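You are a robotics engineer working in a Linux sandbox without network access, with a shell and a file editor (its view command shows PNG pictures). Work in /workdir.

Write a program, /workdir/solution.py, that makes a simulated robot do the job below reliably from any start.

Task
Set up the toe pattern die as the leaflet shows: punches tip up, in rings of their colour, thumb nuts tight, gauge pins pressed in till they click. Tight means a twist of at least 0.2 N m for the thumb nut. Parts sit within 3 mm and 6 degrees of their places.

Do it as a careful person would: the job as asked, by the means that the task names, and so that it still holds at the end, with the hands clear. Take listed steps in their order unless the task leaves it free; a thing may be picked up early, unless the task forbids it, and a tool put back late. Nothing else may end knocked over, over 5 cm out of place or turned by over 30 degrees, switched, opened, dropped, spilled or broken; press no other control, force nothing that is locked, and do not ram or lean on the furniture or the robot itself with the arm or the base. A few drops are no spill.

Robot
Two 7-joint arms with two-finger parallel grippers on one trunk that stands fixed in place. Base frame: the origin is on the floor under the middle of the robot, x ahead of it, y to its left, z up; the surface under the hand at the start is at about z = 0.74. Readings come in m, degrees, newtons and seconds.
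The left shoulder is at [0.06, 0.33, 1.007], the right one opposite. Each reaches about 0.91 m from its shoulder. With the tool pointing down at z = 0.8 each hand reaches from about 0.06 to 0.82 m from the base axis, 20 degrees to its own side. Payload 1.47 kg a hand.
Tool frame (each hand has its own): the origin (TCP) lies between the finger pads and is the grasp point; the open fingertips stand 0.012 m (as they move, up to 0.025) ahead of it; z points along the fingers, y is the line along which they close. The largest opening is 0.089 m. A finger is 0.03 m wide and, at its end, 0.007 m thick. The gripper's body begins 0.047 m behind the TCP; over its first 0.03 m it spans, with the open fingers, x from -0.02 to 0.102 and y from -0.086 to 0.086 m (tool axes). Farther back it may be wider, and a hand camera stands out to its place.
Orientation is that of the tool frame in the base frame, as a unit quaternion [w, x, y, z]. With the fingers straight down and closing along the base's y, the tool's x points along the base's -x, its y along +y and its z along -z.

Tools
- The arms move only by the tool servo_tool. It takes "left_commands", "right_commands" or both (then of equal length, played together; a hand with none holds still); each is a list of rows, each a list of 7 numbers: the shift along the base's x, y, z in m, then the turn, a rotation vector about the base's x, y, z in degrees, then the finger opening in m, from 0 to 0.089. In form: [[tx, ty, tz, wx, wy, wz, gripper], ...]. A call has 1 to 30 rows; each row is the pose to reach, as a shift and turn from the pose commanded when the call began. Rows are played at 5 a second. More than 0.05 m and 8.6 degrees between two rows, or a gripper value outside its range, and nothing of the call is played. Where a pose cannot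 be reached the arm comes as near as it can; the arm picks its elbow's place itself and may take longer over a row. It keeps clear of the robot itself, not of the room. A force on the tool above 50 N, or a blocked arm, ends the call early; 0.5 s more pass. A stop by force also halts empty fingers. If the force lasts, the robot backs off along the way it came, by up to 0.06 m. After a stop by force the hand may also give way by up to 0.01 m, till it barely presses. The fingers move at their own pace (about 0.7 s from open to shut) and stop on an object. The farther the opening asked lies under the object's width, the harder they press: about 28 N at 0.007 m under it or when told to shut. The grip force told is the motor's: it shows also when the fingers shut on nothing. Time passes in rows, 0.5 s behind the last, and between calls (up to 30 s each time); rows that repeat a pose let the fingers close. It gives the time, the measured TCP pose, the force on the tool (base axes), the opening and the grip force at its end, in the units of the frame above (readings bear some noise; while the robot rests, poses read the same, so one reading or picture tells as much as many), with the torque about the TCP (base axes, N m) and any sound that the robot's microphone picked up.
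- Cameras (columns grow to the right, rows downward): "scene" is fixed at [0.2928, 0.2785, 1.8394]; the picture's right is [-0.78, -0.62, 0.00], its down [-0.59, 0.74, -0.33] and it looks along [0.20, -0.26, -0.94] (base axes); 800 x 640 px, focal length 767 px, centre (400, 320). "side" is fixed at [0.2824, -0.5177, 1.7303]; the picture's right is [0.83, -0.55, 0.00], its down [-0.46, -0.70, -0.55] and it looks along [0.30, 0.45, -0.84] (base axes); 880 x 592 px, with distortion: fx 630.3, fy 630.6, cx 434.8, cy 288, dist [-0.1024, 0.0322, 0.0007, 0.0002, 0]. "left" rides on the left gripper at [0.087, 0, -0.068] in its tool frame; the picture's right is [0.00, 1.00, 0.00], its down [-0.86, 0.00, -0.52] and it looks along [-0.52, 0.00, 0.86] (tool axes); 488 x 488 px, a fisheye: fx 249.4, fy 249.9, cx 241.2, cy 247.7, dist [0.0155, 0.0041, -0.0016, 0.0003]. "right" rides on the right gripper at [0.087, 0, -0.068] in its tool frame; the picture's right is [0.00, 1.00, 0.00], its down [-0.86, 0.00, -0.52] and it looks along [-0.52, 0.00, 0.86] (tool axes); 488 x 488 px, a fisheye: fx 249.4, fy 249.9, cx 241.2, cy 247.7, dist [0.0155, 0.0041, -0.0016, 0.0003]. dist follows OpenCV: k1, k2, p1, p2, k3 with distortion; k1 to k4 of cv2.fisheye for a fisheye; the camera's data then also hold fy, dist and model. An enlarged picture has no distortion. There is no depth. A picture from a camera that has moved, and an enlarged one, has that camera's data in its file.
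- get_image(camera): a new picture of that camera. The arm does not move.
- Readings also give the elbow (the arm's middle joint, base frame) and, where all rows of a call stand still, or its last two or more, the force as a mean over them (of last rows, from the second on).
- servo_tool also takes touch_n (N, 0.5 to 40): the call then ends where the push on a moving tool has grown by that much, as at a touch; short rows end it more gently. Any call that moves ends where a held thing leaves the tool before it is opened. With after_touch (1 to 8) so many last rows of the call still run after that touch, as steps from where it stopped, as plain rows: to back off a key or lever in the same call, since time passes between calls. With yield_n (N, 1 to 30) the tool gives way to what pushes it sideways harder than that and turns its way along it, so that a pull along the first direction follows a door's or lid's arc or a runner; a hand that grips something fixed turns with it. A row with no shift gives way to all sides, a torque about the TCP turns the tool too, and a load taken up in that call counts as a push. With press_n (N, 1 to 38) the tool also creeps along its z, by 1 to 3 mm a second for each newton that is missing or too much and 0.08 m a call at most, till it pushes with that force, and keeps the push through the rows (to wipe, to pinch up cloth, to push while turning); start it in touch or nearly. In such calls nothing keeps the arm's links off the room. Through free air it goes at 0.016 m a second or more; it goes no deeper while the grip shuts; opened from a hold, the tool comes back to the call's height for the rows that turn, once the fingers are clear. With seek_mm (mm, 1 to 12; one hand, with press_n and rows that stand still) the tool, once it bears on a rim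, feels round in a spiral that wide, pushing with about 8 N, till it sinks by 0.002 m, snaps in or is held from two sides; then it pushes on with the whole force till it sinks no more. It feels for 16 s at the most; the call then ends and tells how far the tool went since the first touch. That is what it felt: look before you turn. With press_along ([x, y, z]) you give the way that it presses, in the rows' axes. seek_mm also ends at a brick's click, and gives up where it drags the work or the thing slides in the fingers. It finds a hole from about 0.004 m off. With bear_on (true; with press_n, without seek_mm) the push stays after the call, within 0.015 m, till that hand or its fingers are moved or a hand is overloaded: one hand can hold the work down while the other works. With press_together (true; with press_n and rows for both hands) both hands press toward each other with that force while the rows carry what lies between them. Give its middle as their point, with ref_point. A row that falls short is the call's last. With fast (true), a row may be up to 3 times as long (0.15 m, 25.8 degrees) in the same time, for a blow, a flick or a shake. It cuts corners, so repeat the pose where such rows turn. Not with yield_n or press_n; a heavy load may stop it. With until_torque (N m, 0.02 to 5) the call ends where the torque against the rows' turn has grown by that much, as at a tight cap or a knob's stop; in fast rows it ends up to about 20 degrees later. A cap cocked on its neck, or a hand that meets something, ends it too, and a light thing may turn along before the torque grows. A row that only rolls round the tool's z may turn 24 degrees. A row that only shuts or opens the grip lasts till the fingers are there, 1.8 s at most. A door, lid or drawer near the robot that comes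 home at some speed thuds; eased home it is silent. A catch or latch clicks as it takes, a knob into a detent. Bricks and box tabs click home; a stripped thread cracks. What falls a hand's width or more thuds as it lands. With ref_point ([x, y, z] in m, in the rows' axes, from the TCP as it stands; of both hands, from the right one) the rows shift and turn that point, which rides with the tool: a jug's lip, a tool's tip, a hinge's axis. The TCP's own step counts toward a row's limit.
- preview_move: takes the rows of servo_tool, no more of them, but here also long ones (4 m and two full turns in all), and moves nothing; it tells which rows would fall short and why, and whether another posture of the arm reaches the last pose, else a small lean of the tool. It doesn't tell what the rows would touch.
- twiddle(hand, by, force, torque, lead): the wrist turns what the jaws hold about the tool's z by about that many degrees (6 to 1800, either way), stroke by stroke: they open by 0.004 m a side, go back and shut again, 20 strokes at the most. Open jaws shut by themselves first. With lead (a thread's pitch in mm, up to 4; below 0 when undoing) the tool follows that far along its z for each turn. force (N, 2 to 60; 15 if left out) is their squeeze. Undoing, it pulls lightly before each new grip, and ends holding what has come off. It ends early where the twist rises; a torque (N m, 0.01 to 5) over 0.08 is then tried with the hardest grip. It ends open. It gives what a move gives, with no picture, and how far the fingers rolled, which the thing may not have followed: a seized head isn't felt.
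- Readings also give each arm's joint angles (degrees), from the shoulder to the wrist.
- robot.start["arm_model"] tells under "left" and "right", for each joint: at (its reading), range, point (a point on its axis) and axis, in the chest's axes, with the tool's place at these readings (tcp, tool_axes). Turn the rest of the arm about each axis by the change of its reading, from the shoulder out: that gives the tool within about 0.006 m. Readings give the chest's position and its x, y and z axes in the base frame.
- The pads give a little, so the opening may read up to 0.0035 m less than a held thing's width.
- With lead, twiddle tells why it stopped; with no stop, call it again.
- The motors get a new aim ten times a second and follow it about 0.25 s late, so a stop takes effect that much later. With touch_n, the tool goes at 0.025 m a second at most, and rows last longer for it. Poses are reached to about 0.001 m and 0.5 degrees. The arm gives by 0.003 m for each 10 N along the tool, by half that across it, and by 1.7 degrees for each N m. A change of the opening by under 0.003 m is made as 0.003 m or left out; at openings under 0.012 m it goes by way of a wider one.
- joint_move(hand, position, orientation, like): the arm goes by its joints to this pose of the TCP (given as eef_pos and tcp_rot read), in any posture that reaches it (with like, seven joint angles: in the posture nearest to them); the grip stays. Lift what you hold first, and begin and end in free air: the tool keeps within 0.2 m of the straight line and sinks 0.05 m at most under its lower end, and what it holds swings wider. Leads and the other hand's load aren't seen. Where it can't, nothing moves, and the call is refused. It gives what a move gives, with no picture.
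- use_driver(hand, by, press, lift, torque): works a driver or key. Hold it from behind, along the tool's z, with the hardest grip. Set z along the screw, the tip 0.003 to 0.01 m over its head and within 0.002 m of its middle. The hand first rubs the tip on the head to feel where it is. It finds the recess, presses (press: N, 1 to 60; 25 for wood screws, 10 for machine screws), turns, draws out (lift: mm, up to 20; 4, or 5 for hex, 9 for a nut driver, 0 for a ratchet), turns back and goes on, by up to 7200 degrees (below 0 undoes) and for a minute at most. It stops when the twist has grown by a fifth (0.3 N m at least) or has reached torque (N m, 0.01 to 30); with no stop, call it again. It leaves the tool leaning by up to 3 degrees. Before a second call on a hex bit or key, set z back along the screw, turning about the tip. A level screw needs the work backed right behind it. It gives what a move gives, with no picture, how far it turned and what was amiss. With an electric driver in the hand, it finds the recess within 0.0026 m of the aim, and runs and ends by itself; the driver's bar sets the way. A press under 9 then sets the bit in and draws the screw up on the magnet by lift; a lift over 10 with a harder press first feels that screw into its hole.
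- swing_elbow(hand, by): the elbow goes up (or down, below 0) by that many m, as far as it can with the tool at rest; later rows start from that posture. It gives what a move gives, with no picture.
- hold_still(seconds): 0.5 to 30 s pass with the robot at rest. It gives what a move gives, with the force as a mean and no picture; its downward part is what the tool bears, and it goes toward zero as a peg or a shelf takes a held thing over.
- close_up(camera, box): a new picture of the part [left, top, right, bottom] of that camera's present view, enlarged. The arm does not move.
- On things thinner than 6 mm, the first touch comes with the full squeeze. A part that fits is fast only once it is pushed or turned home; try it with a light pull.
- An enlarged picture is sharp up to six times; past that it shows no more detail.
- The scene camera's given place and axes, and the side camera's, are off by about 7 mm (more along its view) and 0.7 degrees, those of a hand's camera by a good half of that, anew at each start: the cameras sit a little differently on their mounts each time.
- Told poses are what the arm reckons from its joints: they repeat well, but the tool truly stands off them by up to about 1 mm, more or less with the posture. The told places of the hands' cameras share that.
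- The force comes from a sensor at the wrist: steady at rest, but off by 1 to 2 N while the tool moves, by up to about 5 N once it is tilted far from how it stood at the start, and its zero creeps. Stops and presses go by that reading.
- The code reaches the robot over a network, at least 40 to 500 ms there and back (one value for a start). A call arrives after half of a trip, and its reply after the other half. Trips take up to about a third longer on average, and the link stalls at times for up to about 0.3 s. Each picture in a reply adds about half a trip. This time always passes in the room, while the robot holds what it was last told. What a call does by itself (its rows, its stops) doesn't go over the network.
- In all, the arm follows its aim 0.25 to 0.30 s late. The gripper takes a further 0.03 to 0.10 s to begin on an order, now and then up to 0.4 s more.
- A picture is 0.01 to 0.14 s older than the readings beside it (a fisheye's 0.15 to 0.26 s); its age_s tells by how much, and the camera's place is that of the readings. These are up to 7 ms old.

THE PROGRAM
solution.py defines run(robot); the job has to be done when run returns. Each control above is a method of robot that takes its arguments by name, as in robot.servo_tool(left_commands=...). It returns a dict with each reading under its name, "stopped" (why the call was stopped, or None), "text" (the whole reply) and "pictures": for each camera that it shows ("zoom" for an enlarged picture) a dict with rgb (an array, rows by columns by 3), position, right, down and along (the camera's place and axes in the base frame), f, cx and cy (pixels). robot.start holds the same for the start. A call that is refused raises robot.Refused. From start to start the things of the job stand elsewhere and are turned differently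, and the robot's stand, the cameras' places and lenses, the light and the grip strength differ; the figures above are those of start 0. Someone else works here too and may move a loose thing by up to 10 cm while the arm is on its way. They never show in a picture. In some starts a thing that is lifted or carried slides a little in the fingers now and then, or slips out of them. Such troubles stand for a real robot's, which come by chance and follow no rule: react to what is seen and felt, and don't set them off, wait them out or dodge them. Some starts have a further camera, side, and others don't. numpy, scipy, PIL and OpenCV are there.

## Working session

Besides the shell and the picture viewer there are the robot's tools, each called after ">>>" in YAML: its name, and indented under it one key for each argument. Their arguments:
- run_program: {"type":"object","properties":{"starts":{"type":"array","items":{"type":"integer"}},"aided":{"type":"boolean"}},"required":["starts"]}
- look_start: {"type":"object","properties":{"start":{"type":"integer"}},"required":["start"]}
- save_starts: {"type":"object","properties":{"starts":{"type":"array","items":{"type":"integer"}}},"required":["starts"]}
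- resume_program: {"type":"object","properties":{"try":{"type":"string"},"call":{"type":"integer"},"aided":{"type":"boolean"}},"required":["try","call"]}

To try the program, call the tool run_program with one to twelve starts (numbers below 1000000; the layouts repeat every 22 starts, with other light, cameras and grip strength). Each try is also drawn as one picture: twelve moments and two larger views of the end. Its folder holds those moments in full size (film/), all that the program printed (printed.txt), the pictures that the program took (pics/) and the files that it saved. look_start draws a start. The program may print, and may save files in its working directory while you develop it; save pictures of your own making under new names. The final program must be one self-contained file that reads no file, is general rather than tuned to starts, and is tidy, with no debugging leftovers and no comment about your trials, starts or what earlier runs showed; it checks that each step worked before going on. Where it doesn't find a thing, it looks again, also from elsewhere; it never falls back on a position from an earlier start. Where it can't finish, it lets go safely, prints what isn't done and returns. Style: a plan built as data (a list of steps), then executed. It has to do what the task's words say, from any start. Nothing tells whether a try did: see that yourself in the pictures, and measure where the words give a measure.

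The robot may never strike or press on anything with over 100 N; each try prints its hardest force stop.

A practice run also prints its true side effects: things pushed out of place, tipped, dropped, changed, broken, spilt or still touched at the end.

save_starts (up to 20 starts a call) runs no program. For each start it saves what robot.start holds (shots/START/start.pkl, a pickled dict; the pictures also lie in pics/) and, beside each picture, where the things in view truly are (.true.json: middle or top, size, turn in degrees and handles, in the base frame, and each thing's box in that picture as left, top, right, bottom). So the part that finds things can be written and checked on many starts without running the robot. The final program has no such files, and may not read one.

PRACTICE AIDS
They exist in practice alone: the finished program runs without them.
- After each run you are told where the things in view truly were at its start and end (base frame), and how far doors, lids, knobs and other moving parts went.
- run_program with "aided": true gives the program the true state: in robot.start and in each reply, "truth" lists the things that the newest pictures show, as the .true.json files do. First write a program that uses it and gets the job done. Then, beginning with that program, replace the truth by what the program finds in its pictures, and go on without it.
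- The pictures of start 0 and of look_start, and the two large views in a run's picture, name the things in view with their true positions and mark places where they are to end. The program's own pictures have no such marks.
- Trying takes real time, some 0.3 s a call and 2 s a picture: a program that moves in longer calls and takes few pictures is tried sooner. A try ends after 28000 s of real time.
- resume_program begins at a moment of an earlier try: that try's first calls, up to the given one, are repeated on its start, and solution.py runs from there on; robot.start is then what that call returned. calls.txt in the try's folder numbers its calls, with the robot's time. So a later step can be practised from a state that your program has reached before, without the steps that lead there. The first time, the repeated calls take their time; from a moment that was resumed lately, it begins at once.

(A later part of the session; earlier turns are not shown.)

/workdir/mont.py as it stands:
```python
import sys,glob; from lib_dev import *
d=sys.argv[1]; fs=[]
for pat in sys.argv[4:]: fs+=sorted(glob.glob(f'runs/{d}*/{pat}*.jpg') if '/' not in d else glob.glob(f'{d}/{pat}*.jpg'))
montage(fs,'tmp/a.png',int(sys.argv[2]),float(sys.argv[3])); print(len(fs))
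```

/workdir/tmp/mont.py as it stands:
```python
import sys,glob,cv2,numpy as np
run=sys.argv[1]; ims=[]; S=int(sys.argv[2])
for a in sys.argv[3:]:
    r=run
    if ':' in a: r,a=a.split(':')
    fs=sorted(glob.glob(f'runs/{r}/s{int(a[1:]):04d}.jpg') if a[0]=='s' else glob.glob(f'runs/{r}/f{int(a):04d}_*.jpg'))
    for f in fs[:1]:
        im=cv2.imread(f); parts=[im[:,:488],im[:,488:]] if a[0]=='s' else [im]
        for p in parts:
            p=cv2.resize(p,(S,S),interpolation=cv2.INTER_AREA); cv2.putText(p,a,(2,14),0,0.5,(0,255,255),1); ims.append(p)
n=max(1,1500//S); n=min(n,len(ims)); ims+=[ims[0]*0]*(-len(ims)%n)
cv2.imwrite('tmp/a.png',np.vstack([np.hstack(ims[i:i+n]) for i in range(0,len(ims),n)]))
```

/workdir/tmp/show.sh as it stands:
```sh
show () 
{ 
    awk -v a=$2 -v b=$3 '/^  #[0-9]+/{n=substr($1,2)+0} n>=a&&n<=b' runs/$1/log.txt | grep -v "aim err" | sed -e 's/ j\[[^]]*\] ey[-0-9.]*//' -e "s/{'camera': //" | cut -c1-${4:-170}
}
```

```bash
cd /workdir && . tmp/show.sh; show 033_start2033 75 82 220; show 033_start2033 96 103 220;  show 033_start2033 128 139 220 | grep -v "      [a-z]"; show 033_start2033 153 159 220; show 033_start2033 211 222 220
```

```text
  #75 close_up 'left', 'box': [99, 36, 419, 343]}
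  -- sighting backing plate 0.54 at [541.1, 109.9, 754.3] tilt 27 yaw 176
>> found backing plate [541.0, 110.0, 754.0] tilt 27
==== state f75 at call 75, real 171 s, cpu 27 s
  #76 t167 servo l 20  p[498.4, 236.0, 1017.0] g88.5 F[-0.3, -0.4, -0.1] 
  #77 t169 servo l 7  p[489.9, 260.5, 1039.6] g88.5 F[-0.4, -0.7, -0.3] 
  #78 t174 servo r 17  p[539.8, 109.5, 834.5] g0.0 F[0.2, 0.2, 0.2] 
  #79 t179 servo r 25 {'touch_n': 5} p[539.7, 110.3, 786.2] g0.0 F[-0.4, 0.0, 0.8] ["stopped in row 23 (right hand): the force on the tool changed by as much as was asked; the commanded pose now lies on the row's line, a
  #80 t185 servo r 25 {'press_n': 12, 'press_along': [0, 0, -1]} p[511.6, 57.9, 769.1] g0.0 F[2.8, 4.5, 10.6] 
>> Setback: the hands cannot get at the backing plate
  #81 t186 servo r 1  p[510.8, 56.7, 769.3] g0.0 F[1.8, 3.3, 7.4] 
  #82 t188 servo r 3  p[511.0, 57.0, 769.8] g4.7 F[0.2, -0.1, 1.2] 
  #96 close_up 'left', 'box': [73, 60, 374, 335]}
  -- sighting backing plate 0.81 at [513.8, 71.4, 742.0] tilt 0 yaw 174
>> found backing plate [514.0, 71.0, 742.0] tilt 0
==== state f96 at call 96, real 225 s, cpu 33 s
  -- choose backing plate at [513.8, 71.4, 740.0] left att [-96.0, -0.0, 0.0] gap 56/72 cost 43.9 STOPOVER ([569.0, 304.0, 760.0], 0) cpu 0.3
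  #97 t230 servo l 20  p[508.8, 26.0, 863.8] g71.8 F[0.4, -0.2, 0.0] 
  #98 t232 servo l 6  p[508.2, 21.1, 807.8] g71.8 F[0.1, -0.4, -0.2] 
  #99 close_up 'left', 'box': [145, 145, 350, 404]}
    f0099_085_backing_plate sup 0.92/160 at [514.51, 71.63, 739.74] yaw 173.61 d [-0.71, -0.35, -0.26, 0.06, 0.03, -0.03]
  #100 t234 servo l 2  p[508.7, 21.4, 785.8] g71.8 F[0.6, -0.4, -0.2] 
  #101 t236 servo l 14 {'touch_n': 5} p[509.1, 21.3, 770.2] g71.8 F[-0.2, 0.2, 0.9] ["stopped in row 9 (left hand): the force on the tool changed by as much as was asked; the commanded pose now lies on the row's line, as
>> Setback: the fingers met something beside the backing plate
  #102 t238 servo l 3  p[509.2, 21.3, 770.3] g76.4 F[0.3, 0.0, -0.1] 
  #103 t240 servo l 7  p[508.5, 21.7, 815.1] g76.4 F[0.2, -0.2, 0.0] 
  #128 close_up 'right', 'box': [266, 153, 332, 224]}
    f0128_134_small_punch sup 0.01/147 at [657.32, -367.94, 745.13] yaw -31.21 d [-0.24, 0.11, 0.0, 0.01, 0.01, -0.0]
    f0128_135_gauge_pin sup 0.03/104 at [653.92, -355.62, 745.16] yaw -31.22 d [-9.53, 8.89, 0.03, 0.87, 1.33, 0.0]
  #129 close_up 'right', 'box': [211, 153, 264, 225]}
    f0129_136_small_punch sup 0.00/144 at [678.19, -333.91, 745.13] yaw -31.21 d [-0.03, 0.03, 0.0, 0.01, 0.0, -0.0]
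    f0129_137_gauge_pin sup 0.03/102 at [671.96, -331.19, 745.14] yaw -31.21 d [-6.76, -0.87, 0.01, 0.05, -0.48, -0.0]
  #130 close_up 'right', 'box': [144, 154, 211, 226]}
    f0130_138_medium_punch sup 0.87/143 at [699.12, -299.78, 745.07] yaw -31.21 d [0.19, 0.07, -0.06, -0.18, 0.1, 0.0]
    f0130_139_gauge_pin sup 0.16/95 at [697.69, -300.89, 746.16] yaw -31.27 d [-0.45, -1.63, 1.03, 0.71, 10.38, -0.0]
  #131 close_up 'right', 'box': [88, 157, 168, 229]}
    f0131_140_small_punch sup 0.11/139 at [719.86, -265.32, 745.13] yaw -31.21 d [0.08, 0.28, 0.0, -0.05, 0.09, 0.0]
    f0131_141_gauge_pin sup 0.83/108 at [719.83, -264.73, 744.81] yaw -31.21 d [-0.26, 0.77, -0.32, 0.36, 0.38, 0.0]
  #132 t281 servo r 11  p[459.9, -330.0, 1039.9] g88.5 F[-0.4, -0.7, -0.2] 
  #133 t283 joint l 0 {'hand': 'left', 'position': [0.4899833333333333, 0.2599997710245775, 1.0549833333333334], 'orientation': [-0.00016630651667072106, 0.9660024713957232, -0.0001663065166708551, 0.2585327250884112], '
  #134 t284 joint l 0 {'hand': 'left', 'position': [0.4899833333333333, 0.2599997710245775, 1.0549833333333334], 'orientation': [-0.00016630651667072106, 0.9660024713957232, -0.0001663065166708551, 0.2585327250884112], '
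  #135 t286 joint l 0 {'hand': 'left', 'position': [0.4899833333333333, 0.2599997710245775, 1.0549833333333334], 'orientation': [-0.00016630651667072106, 0.9660024713957232, -0.0001663065166708551, 0.2585327250884112], '
  #136 t289 servo l 11  p[514.2, 71.4, 822.4] g0.0 F[0.3, -0.2, -0.4] 
  #137 t294 servo l 25 {'touch_n': 5} p[514.7, 71.5, 768.2] g0.0 F[0.2, 0.0, 0.5] ["stopped in row 25 (left hand): the force on the tool changed by as much as was asked; the commanded pose now lies on the row's line, as 
  #138 t297 servo l 10 {'press_n': 12, 'press_along': [0, 0, -1]} p[510.0, 55.7, 767.9] g0.0 F[2.0, 4.1, 11.1] 
>> Setback: the hands cannot get at the backing plate
  #139 t298 servo l 1  p[508.5, 54.6, 768.2] g0.0 F[2.8, 1.4, 6.6] 
  #153 close_up 'left', 'box': [71, 30, 402, 348]}
  -- sighting backing plate 0.80 at [507.5, 54.0, 742.0] tilt 0 yaw 173
>> found backing plate [508.0, 54.0, 742.0] tilt 0
==== state f153 at call 153, real 333 s, cpu 50 s
  -- choose backing plate at [507.5, 54.0, 740.0] right att [83.0, -0.0, 0.0] gap 56/72 cost 16.1  cpu 0.1
  #154 t339 servo l 23  p[489.8, 260.1, 1039.9] g88.9 F[0.1, -0.5, -0.2] 
  #155 t343 servo r 19  p[507.2, 54.2, 808.0] g71.8 F[0.4, 0.0, 0.3] 
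  #156 close_up 'right', 'box': [127, 42, 351, 383]}
    f0156_142_backing_plate sup 0.96/160 at [508.86, 56.56, 739.94] yaw 173.33 d [-1.02, -2.67, -0.06, 0.2, 0.03, -0.13]
  #157 t345 servo r 2  p[508.9, 57.4, 785.8] g71.8 F[0.6, 0.2, -0.1] 
  #158 t348 servo r 14 {'touch_n': 5} p[509.0, 56.5, 771.4] g71.8 F[0.0, -0.3, 0.9] ["stopped in row 9 (right hand): the force on the tool changed by as much as was asked; the commanded pose now lies on the row's line, a
>> Setback: the fingers met something beside the backing plate
  #159 t350 servo r 3  p[509.1, 56.5, 771.5] g76.4 F[0.3, -0.2, 0.3] 
  #211 close_up 'left', 'box': [110, 76, 406, 329]}
  -- sighting backing plate 0.75 at [494.4, 47.9, 742.0] tilt 0 yaw 174
>> found backing plate [494.0, 48.0, 742.0] tilt 0
==== state f211 at call 211, real 449 s, cpu 70 s
  -- choose backing plate at [494.4, 47.9, 740.0] right att [84.0, -0.0, 0.0] gap 56/72 cost 16.0  cpu 0.1
  #212 t454 servo l 19  p[489.8, 260.1, 1039.3] g88.9 F[-0.1, -0.3, -0.4] 
  #213 t459 servo r 19  p[494.2, 48.2, 808.0] g71.8 F[0.8, 0.0, 0.0] 
  #214 close_up 'right', 'box': [127, 42, 350, 383]}
    f0214_199_backing_plate sup 0.94/160 at [495.08, 50.66, 740.02] yaw 173.48 d [-0.34, -2.81, 0.02, 0.16, 0.07, -0.16]
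  #215 t461 servo r 2  p[495.1, 50.3, 785.5] g71.8 F[0.9, -0.1, -0.1] 
  #216 t464 servo r 14 {'touch_n': 5} p[495.5, 50.6, 759.4] g71.8 F[0.7, -0.3, 0.7] ["stopped in row 14 (right hand): the force on the tool changed by as much as was asked; the commanded pose now lies on the row's line, 
  #217 t466 servo r 1  p[495.0, 50.6, 763.6] g71.8 F[0.7, 0.0, -0.1] 
  #218 t468 servo r 3  p[495.2, 50.7, 763.8] g56.2 F[1.0, 0.4, 0.0] 
  #219 t469 servo r 3  p[495.4, 49.9, 785.7] g56.2 F[0.6, -0.2, -3.2] 
  #220 t475 servo r 25  p[617.1, -10.3, 862.1] g56.2 F[0.7, -0.4, -3.3] 
  #221 close_up 'right', 'box': [97, 31, 377, 420]}
    f0221_200_backing_plate sup 0.89/152 at [616.56, -10.31, 837.98] yaw 179.69 d [0.6, -0.05, -0.34, -0.06, -0.04, -0.11]
  #222 close_up 'right', 'box': [124, 35, 371, 350]}
    f0222_201_die sup 0.99/113 at [625.08, -8.82, 740.19] yaw -0.29 d [0.4, 1.18, 0.19, -0.21, -0.07, -0.07]
  -- let_down target [617.55, -8.71, 760.18] drop 3.0 att [89.9, -0.3, -0.2] hold [0.06, -0.61, 24.12, -127.4, 127.07, 0.21]
```

```bash
cd /workdir && cat src/p1_geometry.py
```

```text
"""Sets up the toe pattern die as its leaflet shows.

Lengths are in millimetres and angles in degrees; poses are 4 x 4 matrices in the base frame.
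Every thing has its origin in the middle of its underside, with z up.
"""
import re
from collections import namedtuple
from contextlib import suppress
from functools import cached_property, lru_cache
from itertools import cycle, product

import cv2
import numpy as np
from scipy.ndimage import maximum_filter1d
from scipy.optimize import least_squares
from scipy.spatial.transform import Rotation


# ---------------------------------------------------------------- poses

def rigid(rotation, position):
    pose = np.eye(4)
    pose[:3, :3], pose[:3, 3] = rotation, position
    return pose


def at(x=0.0, y=0.0, z=0.0, yaw=0.0):
    c, s = np.cos(np.radians(yaw)), np.sin(np.radians(yaw))
    return rigid([[c, -s, 0], [s, c, 0], [0, 0, 1]], (x, y, z))


def motion(step):
    """The pose made of a shift step[:3] and a rotation vector step[3:]."""
    return rigid(cv2.Rodrigues(np.radians(np.asarray(step[3:], float)))[0], step[:3])


def inverse(pose):
    return rigid(pose[:3, :3].T, -pose[:3, :3].T @ pose[:3, 3])


def apply(pose, points):
    return np.asarray(points, float) @ pose[:3, :3].T + pose[:3, 3]


def shifted(pose, shift):
    return rigid(pose[:3, :3], pose[:3, 3] + shift)


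def raised(pose, height):
    return shifted(pose, (0, 0, height))


def yaw_of(pose):
    """How far a thing is turned on the bench. Things that lie tilted are kept with their y axis level."""
    return np.degrees(np.arctan2(-pose[..., 0, 1], pose[..., 1, 1]))


def heading_of(tool):
    return wrapped(yaw_of(tool) + 180)


def tilt_of(pose):
    return np.degrees(np.arccos(np.clip(pose[..., 2, 2], -1, 1)))


def wrapped(angle):
    return (angle + 180) % 360 - 180


def apart(a, b):
    """The level distance between two poses."""
    return np.hypot(*(a[:2, 3] - b[:2, 3]))


def tipped(tilt):
    return motion((0, 0, 0, 0, tilt, 0))


UPRIGHT, LEANING, LYING, FLIPPED = 0, 23, 90, 180


def stance_of(pose):
    return 90 * round(tilt_of(pose) / 90)


def tool_pose(position, heading, lean=0.0, roll=0.0):
    """Heading is the bearing of the hand's camera; lean swings the fingers toward that side."""
    return at(*position, heading) @ tipped(-lean) @ motion((0, 0, 0, 180 + roll, 0, 0))


def attitude_of(tool):
    """Heading, lean and roll of a tool pose."""
    return Rotation.from_matrix(tool[:3, :3] * (1, -1, -1)).as_euler("ZYX", degrees=True) * (1, -1, 1)


# ---------------------------------------------------------------- shapes

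def circle(x, y, z, radius, count=24):
    """Points and tangents of a level circle."""
    angle = (np.arange(count) + 0.5) * 2 * np.pi / count
    out = np.column_stack([np.cos(angle), np.sin(angle), np.zeros(count)])
    return (x, y, z) + radius * out, np.cross((0, 0, 1), out)


def line(start, end, count):
    along = np.subtract(end, start, dtype=float)
    return np.linspace(start, end, count), np.tile(along / np.linalg.norm(along), (count, 1))


def joined(curves):
    return np.vstack([c[0] for c in curves]), np.vstack([c[1] for c in curves])


def box_distance(points, low, high):
    outside = np.maximum(low - points, points - high)
    return np.linalg.norm(np.maximum(outside, 0), axis=-1) + np.minimum(outside.max(-1), 0)


class Slab:
    """A flat box, long along its y, with circles (x, y, radius) on its top. Dim sides merge with its shadow."""

    slender = False

    def __init__(self, width, length, height, circles=(), dim_sides=False):
        self.width, self.length, self.height, self.circles = width, length, height, circles
        self.dim_sides = dim_sides
        self.low = np.array([-width / 2, -length / 2, 0])
        self.high = np.array([width / 2, length / 2, height])
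        self.bearings = np.array(list(product(np.linspace(5 - width / 2, width / 2 - 5, 5),
                                              np.linspace(5 - length / 2, length / 2 - 5, 17), [0])))

    def outline(self, eye):
        """Points and tangents of the edges that show from eye."""
        curves = [circle(x, y, self.height, radius, 16) for x, y, radius in self.circles]
        for axis, side in product((0, 1), (-1, 1)):
            ends = np.zeros((2, 3))
            ends[:, axis] = side * self.high[axis]
            ends[:, 1 - axis] = 8 - self.high[1 - axis], self.high[1 - axis] - 8
            count, tall = 20 + int(self.high[1 - axis] / 5), self.height > 10
            side_shows = side * eye[axis] > self.high[axis] and not self.dim_sides
            if side_shows:
                curves.append(line(*ends, count // 4 if tall else count))
            if tall or not side_shows:
                curves.append(line(*(ends + (0, 0, self.height)), count))
        return joined(curves)

    def distance(self, points):
        return box_distance(points, self.low, self.high)


class Turned:
    """A round thing with a profile of corners (z, radius) from its foot up, and circles (z, radius) on its ends."""

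    def __init__(self, profile, circles):
        self.height, self.radius = np.max(profile, axis=0)
        self.corners, self.circles = np.array([(0, 0), *profile, (self.height, 0)], float), circles
        self.sides = np.diff(self.corners, axis=0)
        self.slender = self.height > 4 * self.radius
        self.width = 2 * self.radius
        self.drums = [(z, z + rise, radius) for (z, radius), (rise, flare) in zip(self.corners, self.sides)
                      if rise > 7 and not flare]
        self.low = np.array([-self.radius, -self.radius, 0])
        self.high = np.array([self.radius, self.radius, self.height])
        along = np.linspace(2, self.height - 2, 12)
        side = [*zip(along, np.interp(along, *self.corners.T)), *([] if self.slender else profile)]
        self.bearings = np.array([(0, 0, 0), (0, 0, self.height), *[(radius, 0, z) for z, radius in side]])

    def outline(self, eye):
        """Points and tangents of the edges that show from eye."""
        away = max(np.hypot(eye[0], eye[1]), 1e-6)
        toward = np.array([eye[0], eye[1], 0]) / away
        across = np.cross((0, 0, 1), toward)
        curves = [circle(0, 0, z, radius, 32) for z, radius in self.circles
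                  if (eye[2] > self.height if z else eye[2] < 0)]
        for (z, radius), below, above in zip(self.corners[1:], self.sides, self.sides[1:]):
            points, tangents = circle(0, 0, z, radius, 32)
            out = away * (points @ toward) / radius - radius
            facing = [rise * out > flare * (eye[2] - z) for rise, flare in (below, above)]
            curves.append((points[facing[0] != facing[1]], tangents[facing[0] != facing[1]]))
            rise, flare = above
            k = (radius + (eye[2] - z) * flare / rise) / away if rise > 1.5 else 1
            for side in (-1, 1) if abs(k) < 1 else ():
                out = k * toward + side * np.sqrt(1 - k * k) * across
                curves.append(line(radius * out + (0, 0, z), (radius + flare) * out + (0, 0, z + rise), 3 + int(rise / 2)))
        points, tangents = joined(curves)
        way = eye - points
        way /= np.linalg.norm(way, axis=1, keepdims=True)
        shown = self.distance(points[:, None] + np.arange(1, 25)[:, None] * way[:, None]).min(1) > -0.4
        return points[shown], tangents[shown]

    def streaks(self, eye):
        """Points and tangents of lines along the side that faces eye, as the light mirrored in it draws them."""
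        curves = []
        for turn in np.arctan2(eye[1], eye[0]) + np.array([-0.6, 0, 0.6]):
            out = np.array([np.cos(turn), np.sin(turn), 0])
            curves += [line(radius * out + (0, 0, z), (radius + flare) * out + (0, 0, z + rise), 3 + int(rise / 2))
                       for (z, radius), (rise, flare) in zip(self.corners, self.sides) if rise > 1.5]
        return joined(curves)

    def distance(self, points):
        away, z = np.hypot(points[..., 0], points[..., 1]), points[..., 2]
        offsets = np.stack([z, away], -1)[..., None, :] - self.corners[:-1]
        along = np.clip((offsets * self.sides).sum(-1) / (self.sides ** 2).sum(-1), 0, 1)
        distance = np.linalg.norm(offsets - along[..., None] * self.sides, axis=-1).min(-1)
        return np.where(away < np.interp(z, *self.corners.T), -distance, distance)


class Stand:
    """The leaflet on its tent-shaped stand; the origin is the middle of its front foot."""

    low, high = np.array([0, -210, 0]), np.array([290, 210, 262])

    def outline(self, _):
        corners = [(0, -210, 0), (0, 210, 0), (145, 210, 262), (145, -210, 262)]
        return joined([line(corners[k - 1], corners[k], 50) for k in range(4)])

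    def distance(self, points):
        x, y, z = points.T
        return np.maximum(0.875 * (abs(x - 145) - 145) + 0.484 * z, abs(y) - 210)


def punch_shape(tip):
    return Turned([(0, 3.3), (0.8, 4), (33, 4), (38, tip), (40, tip)], [(40, tip), (40, tip - 0.45)])


# ---------------------------------------------------------------- the parts and the plan

TABLE = 740.0
PITCH, SHANK = 1.25, 8
TWIST, TIGHT = 0.32, 0.22
STUDS = [(0, 82), (0, -82)]
GAUGE_HOLES = [(55, 45), (55, -45)]
RINGS = {"large punch": [(0, 0)],
         "medium punch": [(19, 0), (-19, 0), (0, 38), (0, -38)],
         "small punch": [(0, 57), (0, -57), (14, 20), (14, -20), (-14, 20), (-14, -20)]}
PATTERN = [place for places in RINGS.values() for place in places]
SLOTS = list(product((-40, 0, 40), (-80, -40, 0, 40, 80)))
SLOT_FLOOR = 5.0
STUD_LINE = at(-7.5, 0, 20)

SHAPES = {
    "die": Slab(135, 250, 20, [(x - 7.5, y, 4.1) for x, y in GAUGE_HOLES]),
    "stud": Turned([(0, 5), (43, 5), (43, 4), (56, 4), (57, 3)], [(57, 3)]),
    "lug": Slab(28, 26, 12),
    "rack": Slab(240, 170, 6.5),
    "rail": Slab(240, 14, 20),
    "block": Slab(120, 200, 18, dim_sides=True),
    "leaflet": Stand(),
    "backing plate": Slab(56, 196, 4, [(x, y, 5.5) for x, y in STUDS]),
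    "punch holder": Slab(56, 196, 18, [(x, y, 5.5) for x, y in STUDS]
                         + [(x, y, radius) for x, y in PATTERN for radius in (4.3, 7.35)]),
    "stripper plate": Slab(56, 196, 6, [(x, y, 5.5) for x, y in STUDS] + [(x, y, 4.8) for x, y in PATTERN]),
    "large punch": punch_shape(3.42),
    "medium punch": punch_shape(2.45),
    "small punch": punch_shape(1.5),
    "spring": Turned([(0, 10.5), (16, 10.5)], [(16, 10.5), (16, 5.6), (0, 10.5), (0, 5.6)]),
    "thumb nut": Turned([(0, 9), (7.8, 9), (7.8, 14.3), (15.8, 14.3), (18, 13.7)],
                        [(18, 13.7), (18, 4.3), (0, 9), (0, 4.3)]),
    "gauge pin": Turned([(0, 3.7), (0.4, 4), (39.5, 4), (39.5, 7), (61, 7), (63, 5.5)], [(63, 5.5)]),
}
PLATES = {"stripper plate": "red", "backing plate": "dark", "punch holder": "light"}
STANDING_IN_BLOCK = (*RINGS, "gauge pin")
LYING_LOOSE = ("spring", "thumb nut")

# bite: how far below its top the fingertips take a part; guide: the thing that its place is measured from;
# the heights of its foot over the die: seat at the end, rest when let down, drop at most when let go,
# mouth where it starts to go in; push: the force with which it is pushed in before it is let go.
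Handling = namedtuple("Handling", "bite guide seat rest drop mouth push", defaults=[0])
HANDLING = {
    "backing plate": Handling(8, "die", 0, 0, 9, 57),
    "punch holder": Handling(15, "die", 4, 4, 10, 57),
    **{kind: Handling(17, "punch holder", 4, 4, 15, 22) for kind in RINGS},
    "spring": Handling(12, "die", 22, 22, 38, 57),
    "stripper plate": Handling(11, "die", 38, 38, 40, 57),
    "thumb nut": Handling(11, "die", 44, 52, 52, 57),
    "gauge pin": Handling(18, "die", -12.5, -12.5, -5, 0, push=19),
}

Step = namedtuple("Step", "kind place finish", defaults=[None])
PLAN = [
    Step("backing plate", (0, 0)),
    Step("punch holder", (0, 0)),
    *[Step(kind, place) for kind, places in RINGS.items() for place in places],
    *[Step("spring", place) for place in STUDS],
    Step("stripper plate", (0, 0)),
    *[Step("thumb nut", place, "screw_tight") for place in STUDS],
    *[Step("gauge pin", place, "press_home") for place in GAUGE_HOLES],
]
```

```bash
cd /workdir && cat src/p2_vision.py
```

```text
# ---------------------------------------------------------------- the hand's shape

def finger_length(gap):
    """How far the fingertips stand ahead of the TCP."""
    return np.interp(gap, (0, 8, 20, 40, 56, 70, 89), (24.4, 25.1, 25.5, 24.2, 22.2, 18.8, 12.4))


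def open_gap(width):
    return width + (16 if width > 10 else 12)


def release_gap(width):
    return width + (8 if width > 10 else 5)


def hand_boxes(gap):
    """The gripper as boxes (low corner, high corner) in the tool frame; the last three are its camera and wrist."""
    tip, inner = finger_length(gap), gap / 2
    finger = [((-12, inner, tip - 3), (12, inner + 7, tip)),
              ((-15, inner, tip - 38), (15, inner + 7, tip - 3)),
              ((-6, inner + 7, tip - 38), (6, inner + 11, tip - 9)),
              ((-16, inner, tip - 52), (16, inner + 18, tip - 38)),
              ((-19, inner / 2, -77), (19, min(inner + 42, 86), tip - 52))]
    mirrored = [((a[0], -b[1], a[2]), (b[0], -a[1], b[2])) for a, b in finger]
    rest = [((-21, -55, -77), (21, 55, -47)), ((-39, -55, -160), (39, 55, -77)),
            ((70, -17, -88), (104, 17, -50)), ((30, -10, -150), (100, 10, -88)),
            ((-48, -48, -300), (48, 48, -160))]
    return np.array(finger + mirrored + rest, float)


def box_points(low, high, spacing):
    """Points spread over a box's faces."""
    axes = [np.linspace(a, b, 2 + int((b - a) / spacing)) for a, b in zip(low, high)]
    grid = np.stack(np.meshgrid(*axes), -1).reshape(-1, 3)
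    return grid[((grid == low) | (grid == high)).any(1)]


# ---------------------------------------------------------------- pictures

class View:
    """A picture with its camera. Screens are boxes (pose, low, high) that hide what lies behind them."""

    def __init__(self, picture, correction=np.eye(4), screens=()):
        self.picture, self.screens = picture, list(screens)
        self.rgb = picture["rgb"].astype(np.float32)
        u, _, v = np.linalg.svd(np.column_stack([picture[axis] for axis in ("right", "down", "along")]))
        self.told = rigid(u @ v, 1000 * np.asarray(picture["position"]))
        self.pose = self.told @ correction
        self.size = np.array(self.rgb.shape[1::-1])

    def pixels(self, local):
        """Array coordinates of points given in the camera's frame."""
        lens = self.picture
        x, y, z = np.moveaxis(local, -1, 0)
        if lens.get("model") == "fisheye":
            r = np.hypot(x, y) + 1e-9
            angle = np.arctan2(r, z)
            scale = angle * np.polyval([*lens["dist"][::-1], 1], angle ** 2) / r
            u, v = x * scale, y * scale
        else:
            u, v = x / np.maximum(z, 1), y / np.maximum(z, 1)
            if "dist" in lens:
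                k1, k2, p1, p2, k3 = lens["dist"]
                r2 = np.minimum(u * u + v * v, 1.5)
                scale = np.polyval([k3, k2, k1, 1], r2)
                u, v = (u * scale + 2 * p1 * u * v + p2 * (r2 + 2 * u * u),
                        v * scale + 2 * p2 * u * v + p1 * (r2 + 2 * v * v))
        return np.stack([u * lens["f"] + lens["cx"], v * lens.get("fy", lens["f"]) + lens["cy"]], -1) - 0.5

    def project(self, points):
        return self.pixels(apply(inverse(self.pose), points))

    def pixel_size(self, point):
        return np.linalg.norm(point - self.pose[:3, 3]) / self.picture["f"]

    def sees(self, points):
        pixels = self.project(points)
        seen = ((pixels > 3) & (pixels < self.size - 4)).all(-1)
        if self.picture.get("model") == "fisheye":
            seen &= np.linalg.norm(pixels - self.size / 2, axis=-1) < self.size.min() / 2
        for pose, low, high in self.screens:
            eye = apply(inverse(pose), self.pose[:3, 3])
            way = apply(inverse(pose), points) - eye + 1e-9
            a, b = (low - eye) / way, (high - eye) / way
            enter, leave = np.minimum(a, b).max(-1), np.maximum(a, b).min(-1)
            seen &= ~((enter < leave) & (enter > 0) & (enter < 0.995))
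        return seen

    def colours(self, points):
        return sample(self.rgb, self.project(points))

    def trace(self, points, tangents):
        """Where a curve lies in the picture, and its normals there."""
        pixels = self.project(points)
        along = self.project(points + 0.05 * tangents) - pixels
        along /= np.linalg.norm(along, axis=1, keepdims=True) + 1e-12
        return pixels, along[:, ::-1] * (-1, 1)

    def edges(self, pixels, normals, reach):
        """The offset of the strongest edge within reach along each normal; NaN where there is none."""
        steps = np.arange(-reach - 2.5, reach + 2.75, 0.5)
        across = pixels[:, None] + steps[:, None] * normals[:, None]
        sideways = (normals[:, ::-1] * (-1, 1))[:, None]
        profile = sum(sample(self.rgb, across + k * sideways) for k in (-1, 0, 1)) / 3
        slope = np.linalg.norm(cv2.filter2D(profile, -1, np.array([[-1, -3, -4, 0, 4, 3, 1]]) / 13), axis=-1)
        row, peak = np.arange(len(pixels)), slope[:, 5:-5].argmax(1) + 5
        a, b, c = (slope[row, peak + k] for k in (-1, 0, 1))
        offset = steps[peak] + 0.25 * (a - c) / np.minimum(a - 2 * b + c, -1e-6)
        return np.where((b >= a) & (b >= c) & (b > 2.5), offset, np.nan)

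    @cached_property
    def grain(self):
        """The picture's structure tensor, which tells for any direction how clearly an edge runs in it."""
        smooth = cv2.GaussianBlur(np.sqrt(self.rgb + 8), None, 0.8)
        du, dv = (cv2.Sobel(smooth, -1, *axis) / 8 for axis in ((1, 0), (0, 1)))
        tensor = np.dstack([(a * b).sum(-1) for a, b in ((du, du), (du, dv), (dv, dv))])
        return cv2.GaussianBlur(tensor / (tensor[..., :1] + tensor[..., 2:] + 0.01), None, 1.0)


def sample(image, pixels):
    flat = np.asarray(pixels, np.float32).reshape(-1, 2)
    grid = np.pad(flat, ((0, -len(flat) % 1024), (0, 0))).reshape(-1, 1024, 2)
    values = cv2.remap(image, grid, None, cv2.INTER_LINEAR, borderMode=cv2.BORDER_REPLICATE)
    return values.reshape(-1, *image.shape[2:])[:len(flat)].reshape(*pixels.shape[:-1], *image.shape[2:])


def shown_outline(view, shape, pose):
    """The part of a shape's outline that the view shows, in the shape's own frame."""
    points, tangents = shape.outline(apply(inverse(pose), view.pose[:3, 3]))
    seen = view.sees(apply(pose, points))
    return points[seen], tangents[seen]


def alignment(grain, pixels, normals):
    """For each pixel, from 1 where an edge runs square to its normal to -1 where one runs along it."""
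    u, v = normals.T
    return (sample(grain, pixels) * np.column_stack([u * u - v * v, 4 * u * v, v * v - u * u])).sum(-1)


def alignments(view, pose, points, tangents):
    """The pixels and alignments of those points of a curve, given in the frame of the pose, that are in sight."""
    seen = view.sees(apply(pose, points))
    if seen.sum() < 12:
        return None, np.zeros(1)
    pixels, normals = view.trace(apply(pose, points[seen]), tangents[seen] @ pose[:3, :3].T)
    return pixels, alignment(view.grain, pixels, normals)


def clarity(view, pose, points, tangents):
    """How clearly edges run along the two less clear quarters of a curve. Grain and lettering give about 0."""
    pixels, scores = alignments(view, pose, points, tangents)
    if pixels is None:
        return 0.0
    offsets = pixels - pixels.mean(0)
    quarters = (offsets @ np.linalg.svd(offsets, full_matrices=False)[2].T > 0) @ (1, 2)
    return np.mean(sorted(scores[quarters == k].mean() for k in set(quarters))[:2]) * min(len(pixels) / 50, 1)


def likeness(view, shape, pose):
    """How much the picture looks like the shape at that pose. A lying rod is also known by streaks that end with it."""
    eye = apply(inverse(pose), view.pose[:3, 3])
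    outline = clarity(view, pose, *shape.outline(eye))
    if not shape.slender or stance_of(pose) != LYING:
        return outline
    points, tangents = shape.streaks(eye)
    short = points[:, 2] < 11
    beyond = [alignments(view, pose, points[short] + (0, 0, z), tangents[short])[1].mean() for z in (-15, shape.height + 3)]
    return (outline + clarity(view, pose, points, tangents)) / 2 - max(0, *beyond) / 4


def pivot(shape, pose):
    """A level frame in the middle of a shape's top."""
    return at(*apply(pose, (0, 0, shape.high[2])), yaw_of(pose))


def nudged(shape, pose, step):
    """The pose of a shape moved by a step (as in motion) in the frame of its pivot."""
    return pivot(shape, pose) @ motion(step) @ inverse(pivot(shape, pose)) @ pose


def snap(views, shape, pose, spans):
    """Of a grid of steps within spans, the one that best lays the outline on edges, and its spacing in pixels."""
    top, pixel = pivot(shape, pose), views[0].pixel_size(pose[:3, 3])
    lever = np.radians(np.linalg.norm(shape.high))
    extent = np.array(spans, float) * (1, 1, 1, lever, lever, lever)
    spacing = 1.5 * pixel
    while np.prod(2 * np.ceil(extent / spacing) + 1) > 5000:
        spacing *= 1.15
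    grid = np.array(list(product(*(np.linspace(-span, span, 2 * int(n) + 1)
                                   for span, n in zip(spans, np.ceil(extent / spacing))))))
    turns = Rotation.from_rotvec(grid[:, 3:], degrees=True).as_matrix().transpose(0, 2, 1)
    score, blur = -1e-9 * abs(grid).sum(1), max(1.0, 0.5 * spacing / pixel)
    for view in views:
        points, tangents = (a[::1 + len(a) // 200] for a in shown_outline(view, shape, pose))
        if len(points) >= 12:
            pixels = view.project(apply(top, apply(inverse(top) @ pose, points) @ turns + grid[:, None, :3]))
            _, normals = view.trace(apply(pose, points), tangents @ pose[:3, :3].T)
            smooth = cv2.GaussianBlur(np.sqrt(view.rgb + 8), None, blur)
            slope = np.linalg.norm(sample(smooth, pixels + blur * normals) - sample(smooth, pixels - blur * normals), axis=-1)
            score += (slope / (slope + 0.8)).mean(1)
    return grid[score.argmax()], spacing / pixel


def misses(view, shape, guess, step, reach):
    """How far the view's edges lie off the outline at guess moved by step, and how the outline moves with the step."""
    pose = nudged(shape, guess, step)
    points, tangents = shown_outline(view, shape, pose)
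    if len(points) < 12:
        return np.zeros((0, 7))
    pixels, normals = view.trace(apply(pose, points), tangents @ pose[:3, :3].T)
    slopes = [((view.project(apply(nudged(shape, guess, step + 0.01 * unit), points)) - pixels) * normals).sum(1) / 0.01
              for unit in np.eye(6)]
    return np.column_stack([np.nan_to_num(view.edges(pixels, normals, reach), nan=1e3), *slopes])


Fit = namedtuple("Fit", "pose support shown")


def fit(views, shape, guess, doubts, *searches):
    """The pose near guess that lays the shape's outline on the edges in the views.

    Doubts are the likely errors of guess, and each search the spans within which the shape is first sought,
    both as steps. Support is the share of the outline in sight that lies on an edge, shown the count of its points.
    """
    step, spacing = np.zeros(6), 2.0
    for spans in searches:
        change, spacing = snap(views, shape, nudged(shape, guess, step), spans)
        step = step + change
    stiffness = (np.array(doubts, float) + 1e-3) ** -2
    pixel = views[0].pixel_size(guess[:3, 3])
    for reach in (max(3.0, 1.5 * spacing), max(2.0, 0.7 * spacing), 2.0, 1.5):
        rows = np.vstack([misses(view, shape, guess, step, reach) for view in views])
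        if not len(rows):
            return Fit(guess, 0.0, 0)
        miss, slopes, change = rows[:, 0], rows[:, 1:], np.zeros(6)
        noise = len(rows) * (0.04 ** 2 + (0.012 / pixel) ** 2)
        for _ in range(10):
            weight = 1 / (1 + ((miss - slopes @ change) / max(0.35, reach / 5)) ** 2) / noise
            change = np.linalg.solve(slopes.T * weight @ slopes + np.diag(stiffness),
                                     slopes.T * weight @ miss - stiffness * step)
        step = step + change
    return Fit(nudged(shape, guess, step), (abs(miss - slopes @ change) < 0.6 + 0.08 / pixel).mean(), len(rows))


def calibration(views, shape, guess):
    """How a hand's camera sits off its told place, and the pose of a slab on the bench that its views show.

    Also gives how many of the views bear them out.
    """
    corners = [(x, y, shape.height) for x in (-60, 60) for y in (-115, 0, 115)]
    likely = np.array([5, 5, 9, 0.6, 0.6, 0.6, 20, 20, 0.05, 0.1, 0.1, 1])

    def offsets(steps):
        points = apply(guess @ motion(steps[6:]), corners)
        return np.concatenate([(view.pixels(apply(inverse(view.told @ motion(steps[:6])), points)) - seen).ravel()
                               * 2 * support ** 6 for view, seen, support in sightings] + [steps / likely])

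    steps = np.zeros(12)
    for span in (18, 6):
        sightings = []
        for view in views:
            view.pose = view.told @ motion(steps[:6])
            found = fit([view], shape, guess @ motion(steps[6:]), (10, 10, 5, 1, 1, 2),
                        (span, span, 0, 0, 0, 2), (span / 2, span / 2, span, 0, 0, 0))
            sightings.append((view, view.project(apply(found.pose, corners)), found.support))
        steps = least_squares(offsets, steps).x
    return motion(steps[:6]), guess @ motion(steps[6:]), sum(support > 0.8 for _, _, support in sightings)


# ---------------------------------------------------------------- finding things on the bench

CELL = 2.0
BENCH = np.stack(np.meshgrid(np.arange(170, 1050, CELL), np.arange(-750, 700, CELL), indexing="ij"), -1)


def cell_of(points):
    """The rows and columns of the bench's cells under the points."""
    cells = np.clip(np.round((points[..., :2] - BENCH[0, 0]) / CELL), 0, np.array(BENCH.shape[:2]) - 1).astype(int)
    return cells[..., 0], cells[..., 1]


def ramp(value, low, high):
    return np.clip((value - low) / (high - low), 0, 1)


def hues(rgb):
    """How much each colour, given relative to the bench's grey, looks like each material."""
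    r, g, b = np.moveaxis(rgb, -1, 0)
    total = r + g + b + 0.15
    warm, red, yellow = (r - b) / total, (r - g) / total, (np.minimum(r, g) - b) / total
    plain = 1 - ramp(rgb.max(-1) - rgb.min(-1), 0.15, 0.3)
    return {"blue": ramp(-warm, 0.08, 0.16) * ramp(total, 0.9, 1.3),
            "red": ramp(red, 0.2, 0.3) * (1 - ramp(yellow, 0.08, 0.14)),
            "wood": ramp(warm, 0.06, 0.12) * (1 - ramp(red, 0.2, 0.3)) * (1 - ramp(yellow, 0.16, 0.22)),
            "yellow": ramp(yellow, 0.13, 0.2) * ramp(red, -0.05, 0.0),
            "green": ramp(-red, 0.1, 0.2) * ramp(g - b, 0.0, 0.1),
            "dark": (1 - ramp(total, 1.6, 2.4)) * plain,
            "light": ramp(total, 1.5, 4.5) * plain}


class TopView:
    """Whole pictures laid together onto the level plane at height z."""

    def __init__(self, views, z):
        points = np.dstack([BENCH, np.full(BENCH.shape[:2], z)])
        layers, weights = [], []
        for view in views:
            seen = view.sees(points[::2, ::2]).repeat(2, 0).repeat(2, 1)[:len(points), :points.shape[1]]
            rgb = view.colours(points)
            middle = seen & (BENCH[..., 0] < 750) & (abs(BENCH[..., 1]) < 500)
            layers.append(hues(rgb / (np.median(rgb[middle], axis=0) + 1) if middle.any() else rgb))
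            weights.append(seen * (500 / np.linalg.norm(points - view.pose[:3, 3], axis=-1)) ** 6)
        total = sum(weights)
        self.hue = {name: sum(layer[name] * weight for layer, weight in zip(layers, weights)) / (total + 1e-9)
                    for name in layers[0]}
        self.hue["light"][total == 0] = 0.5

    def slabs(self, shape, hue, z, allowed):
        """The likeliest poses for a slab of that hue whose middle lies in the allowed cells."""
        half = int((np.hypot(shape.width, shape.length) / 2 + 12) / CELL)
        cells = np.dstack([*np.mgrid[-half:half + 1, -half:half + 1] * CELL, np.zeros((2 * half + 1,) * 2)])
        yaws, scores = range(-90, 90, 5), []
        for yaw in yaws:
            local = apply(at(yaw=-yaw), cells)
            out = (abs(local[..., :2]) - shape.high[:2]).max(-1)
            holes = np.zeros(out.shape, bool)
            for x, y, radius in shape.circles:
                holes |= np.hypot(local[..., 0] - x, local[..., 1] - y) < min(radius, 5.5)
            face, around = (out < 0) & ~holes, (out > 2) & (out < 12)
            kernel = face / face.sum() - around / around.sum()
            if hue == "light":
                kernel = 0.5 * kernel + 2 * (face / face.sum() - holes / holes.sum())
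            scores.append(cv2.filter2D(self.hue[hue].astype(np.float32), -1, kernel.astype(np.float32)))
        score, turn = np.max(scores, 0) * allowed, np.argmax(scores, 0)
        poses = []
        while len(poses) < 3 and score.max() > 0.25:
            cell = np.unravel_index(score.argmax(), score.shape)
            poses.append(at(*BENCH[cell], z, yaws[turn[cell]]))
            score[np.linalg.norm(BENCH - BENCH[cell], axis=-1) < 30] = 0
        return poses

    def spots(self, hue, allowed):
        """The middles (x, y) of the small patches of that hue, the largest first."""
        mask = cv2.morphologyEx((self.hue[hue] > 0.4).astype(np.uint8), cv2.MORPH_CLOSE, np.ones((3, 3)))
        _, _, stats, middles = cv2.connectedComponentsWithStats(mask)
        found = [(area, BENCH[int(row + 0.5), int(column + 0.5)])
                 for (_, _, width, height, area), (column, row) in zip(stats[1:], middles[1:])
                 if area * CELL ** 2 > 60 and max(width, height) * CELL < 75 and allowed[int(row), int(column)]]
        return [place for _, place in sorted(found, key=lambda item: -item[0])]
```

```bash
cd /workdir && . tmp/show.sh; show 033_start2033 104 131 200 | grep "^      [a-z]" | grep -v "punch\|pin"; python3 tmp/mont.py 033_start2033 500 99 156 214
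```

```text
      die [624.7, -10.0, 740.0] yaw -0.2 
      stud [617.5, 72.0, 760.0] yaw -0.2 
      stud [616.8, -92.0, 760.0] yaw -0.2 
      lug [616.6, -148.0, 740.0] yaw -0.2 
      lug [617.7, 128.0, 740.0] yaw -0.2 
      rack [568.9, 303.8, 740.0] yaw 8.9 
      rail [558.5, 370.0, 740.0] yaw 8.9 
      rail [579.3, 237.6, 740.0] yaw 8.9 
      backing plate [514.5, 71.6, 739.7] yaw 173.6 
      leaflet [781.0, 14.4, 740.0] yaw 1.3 
      block [644.0, -313.2, 740.1] yaw -31.2 
      stripper plate [479.9, 290.0, 760.0] yaw 9.1 
      thumb nut [466.5, -260.9, 740.0] yaw -0.0 
      thumb nut [738.9, -128.0, 740.0] yaw 0.0 
      spring [496.0, -65.7, 740.0] yaw -0.0 
      spring [502.8, -151.8, 740.0] yaw -0.0 
```

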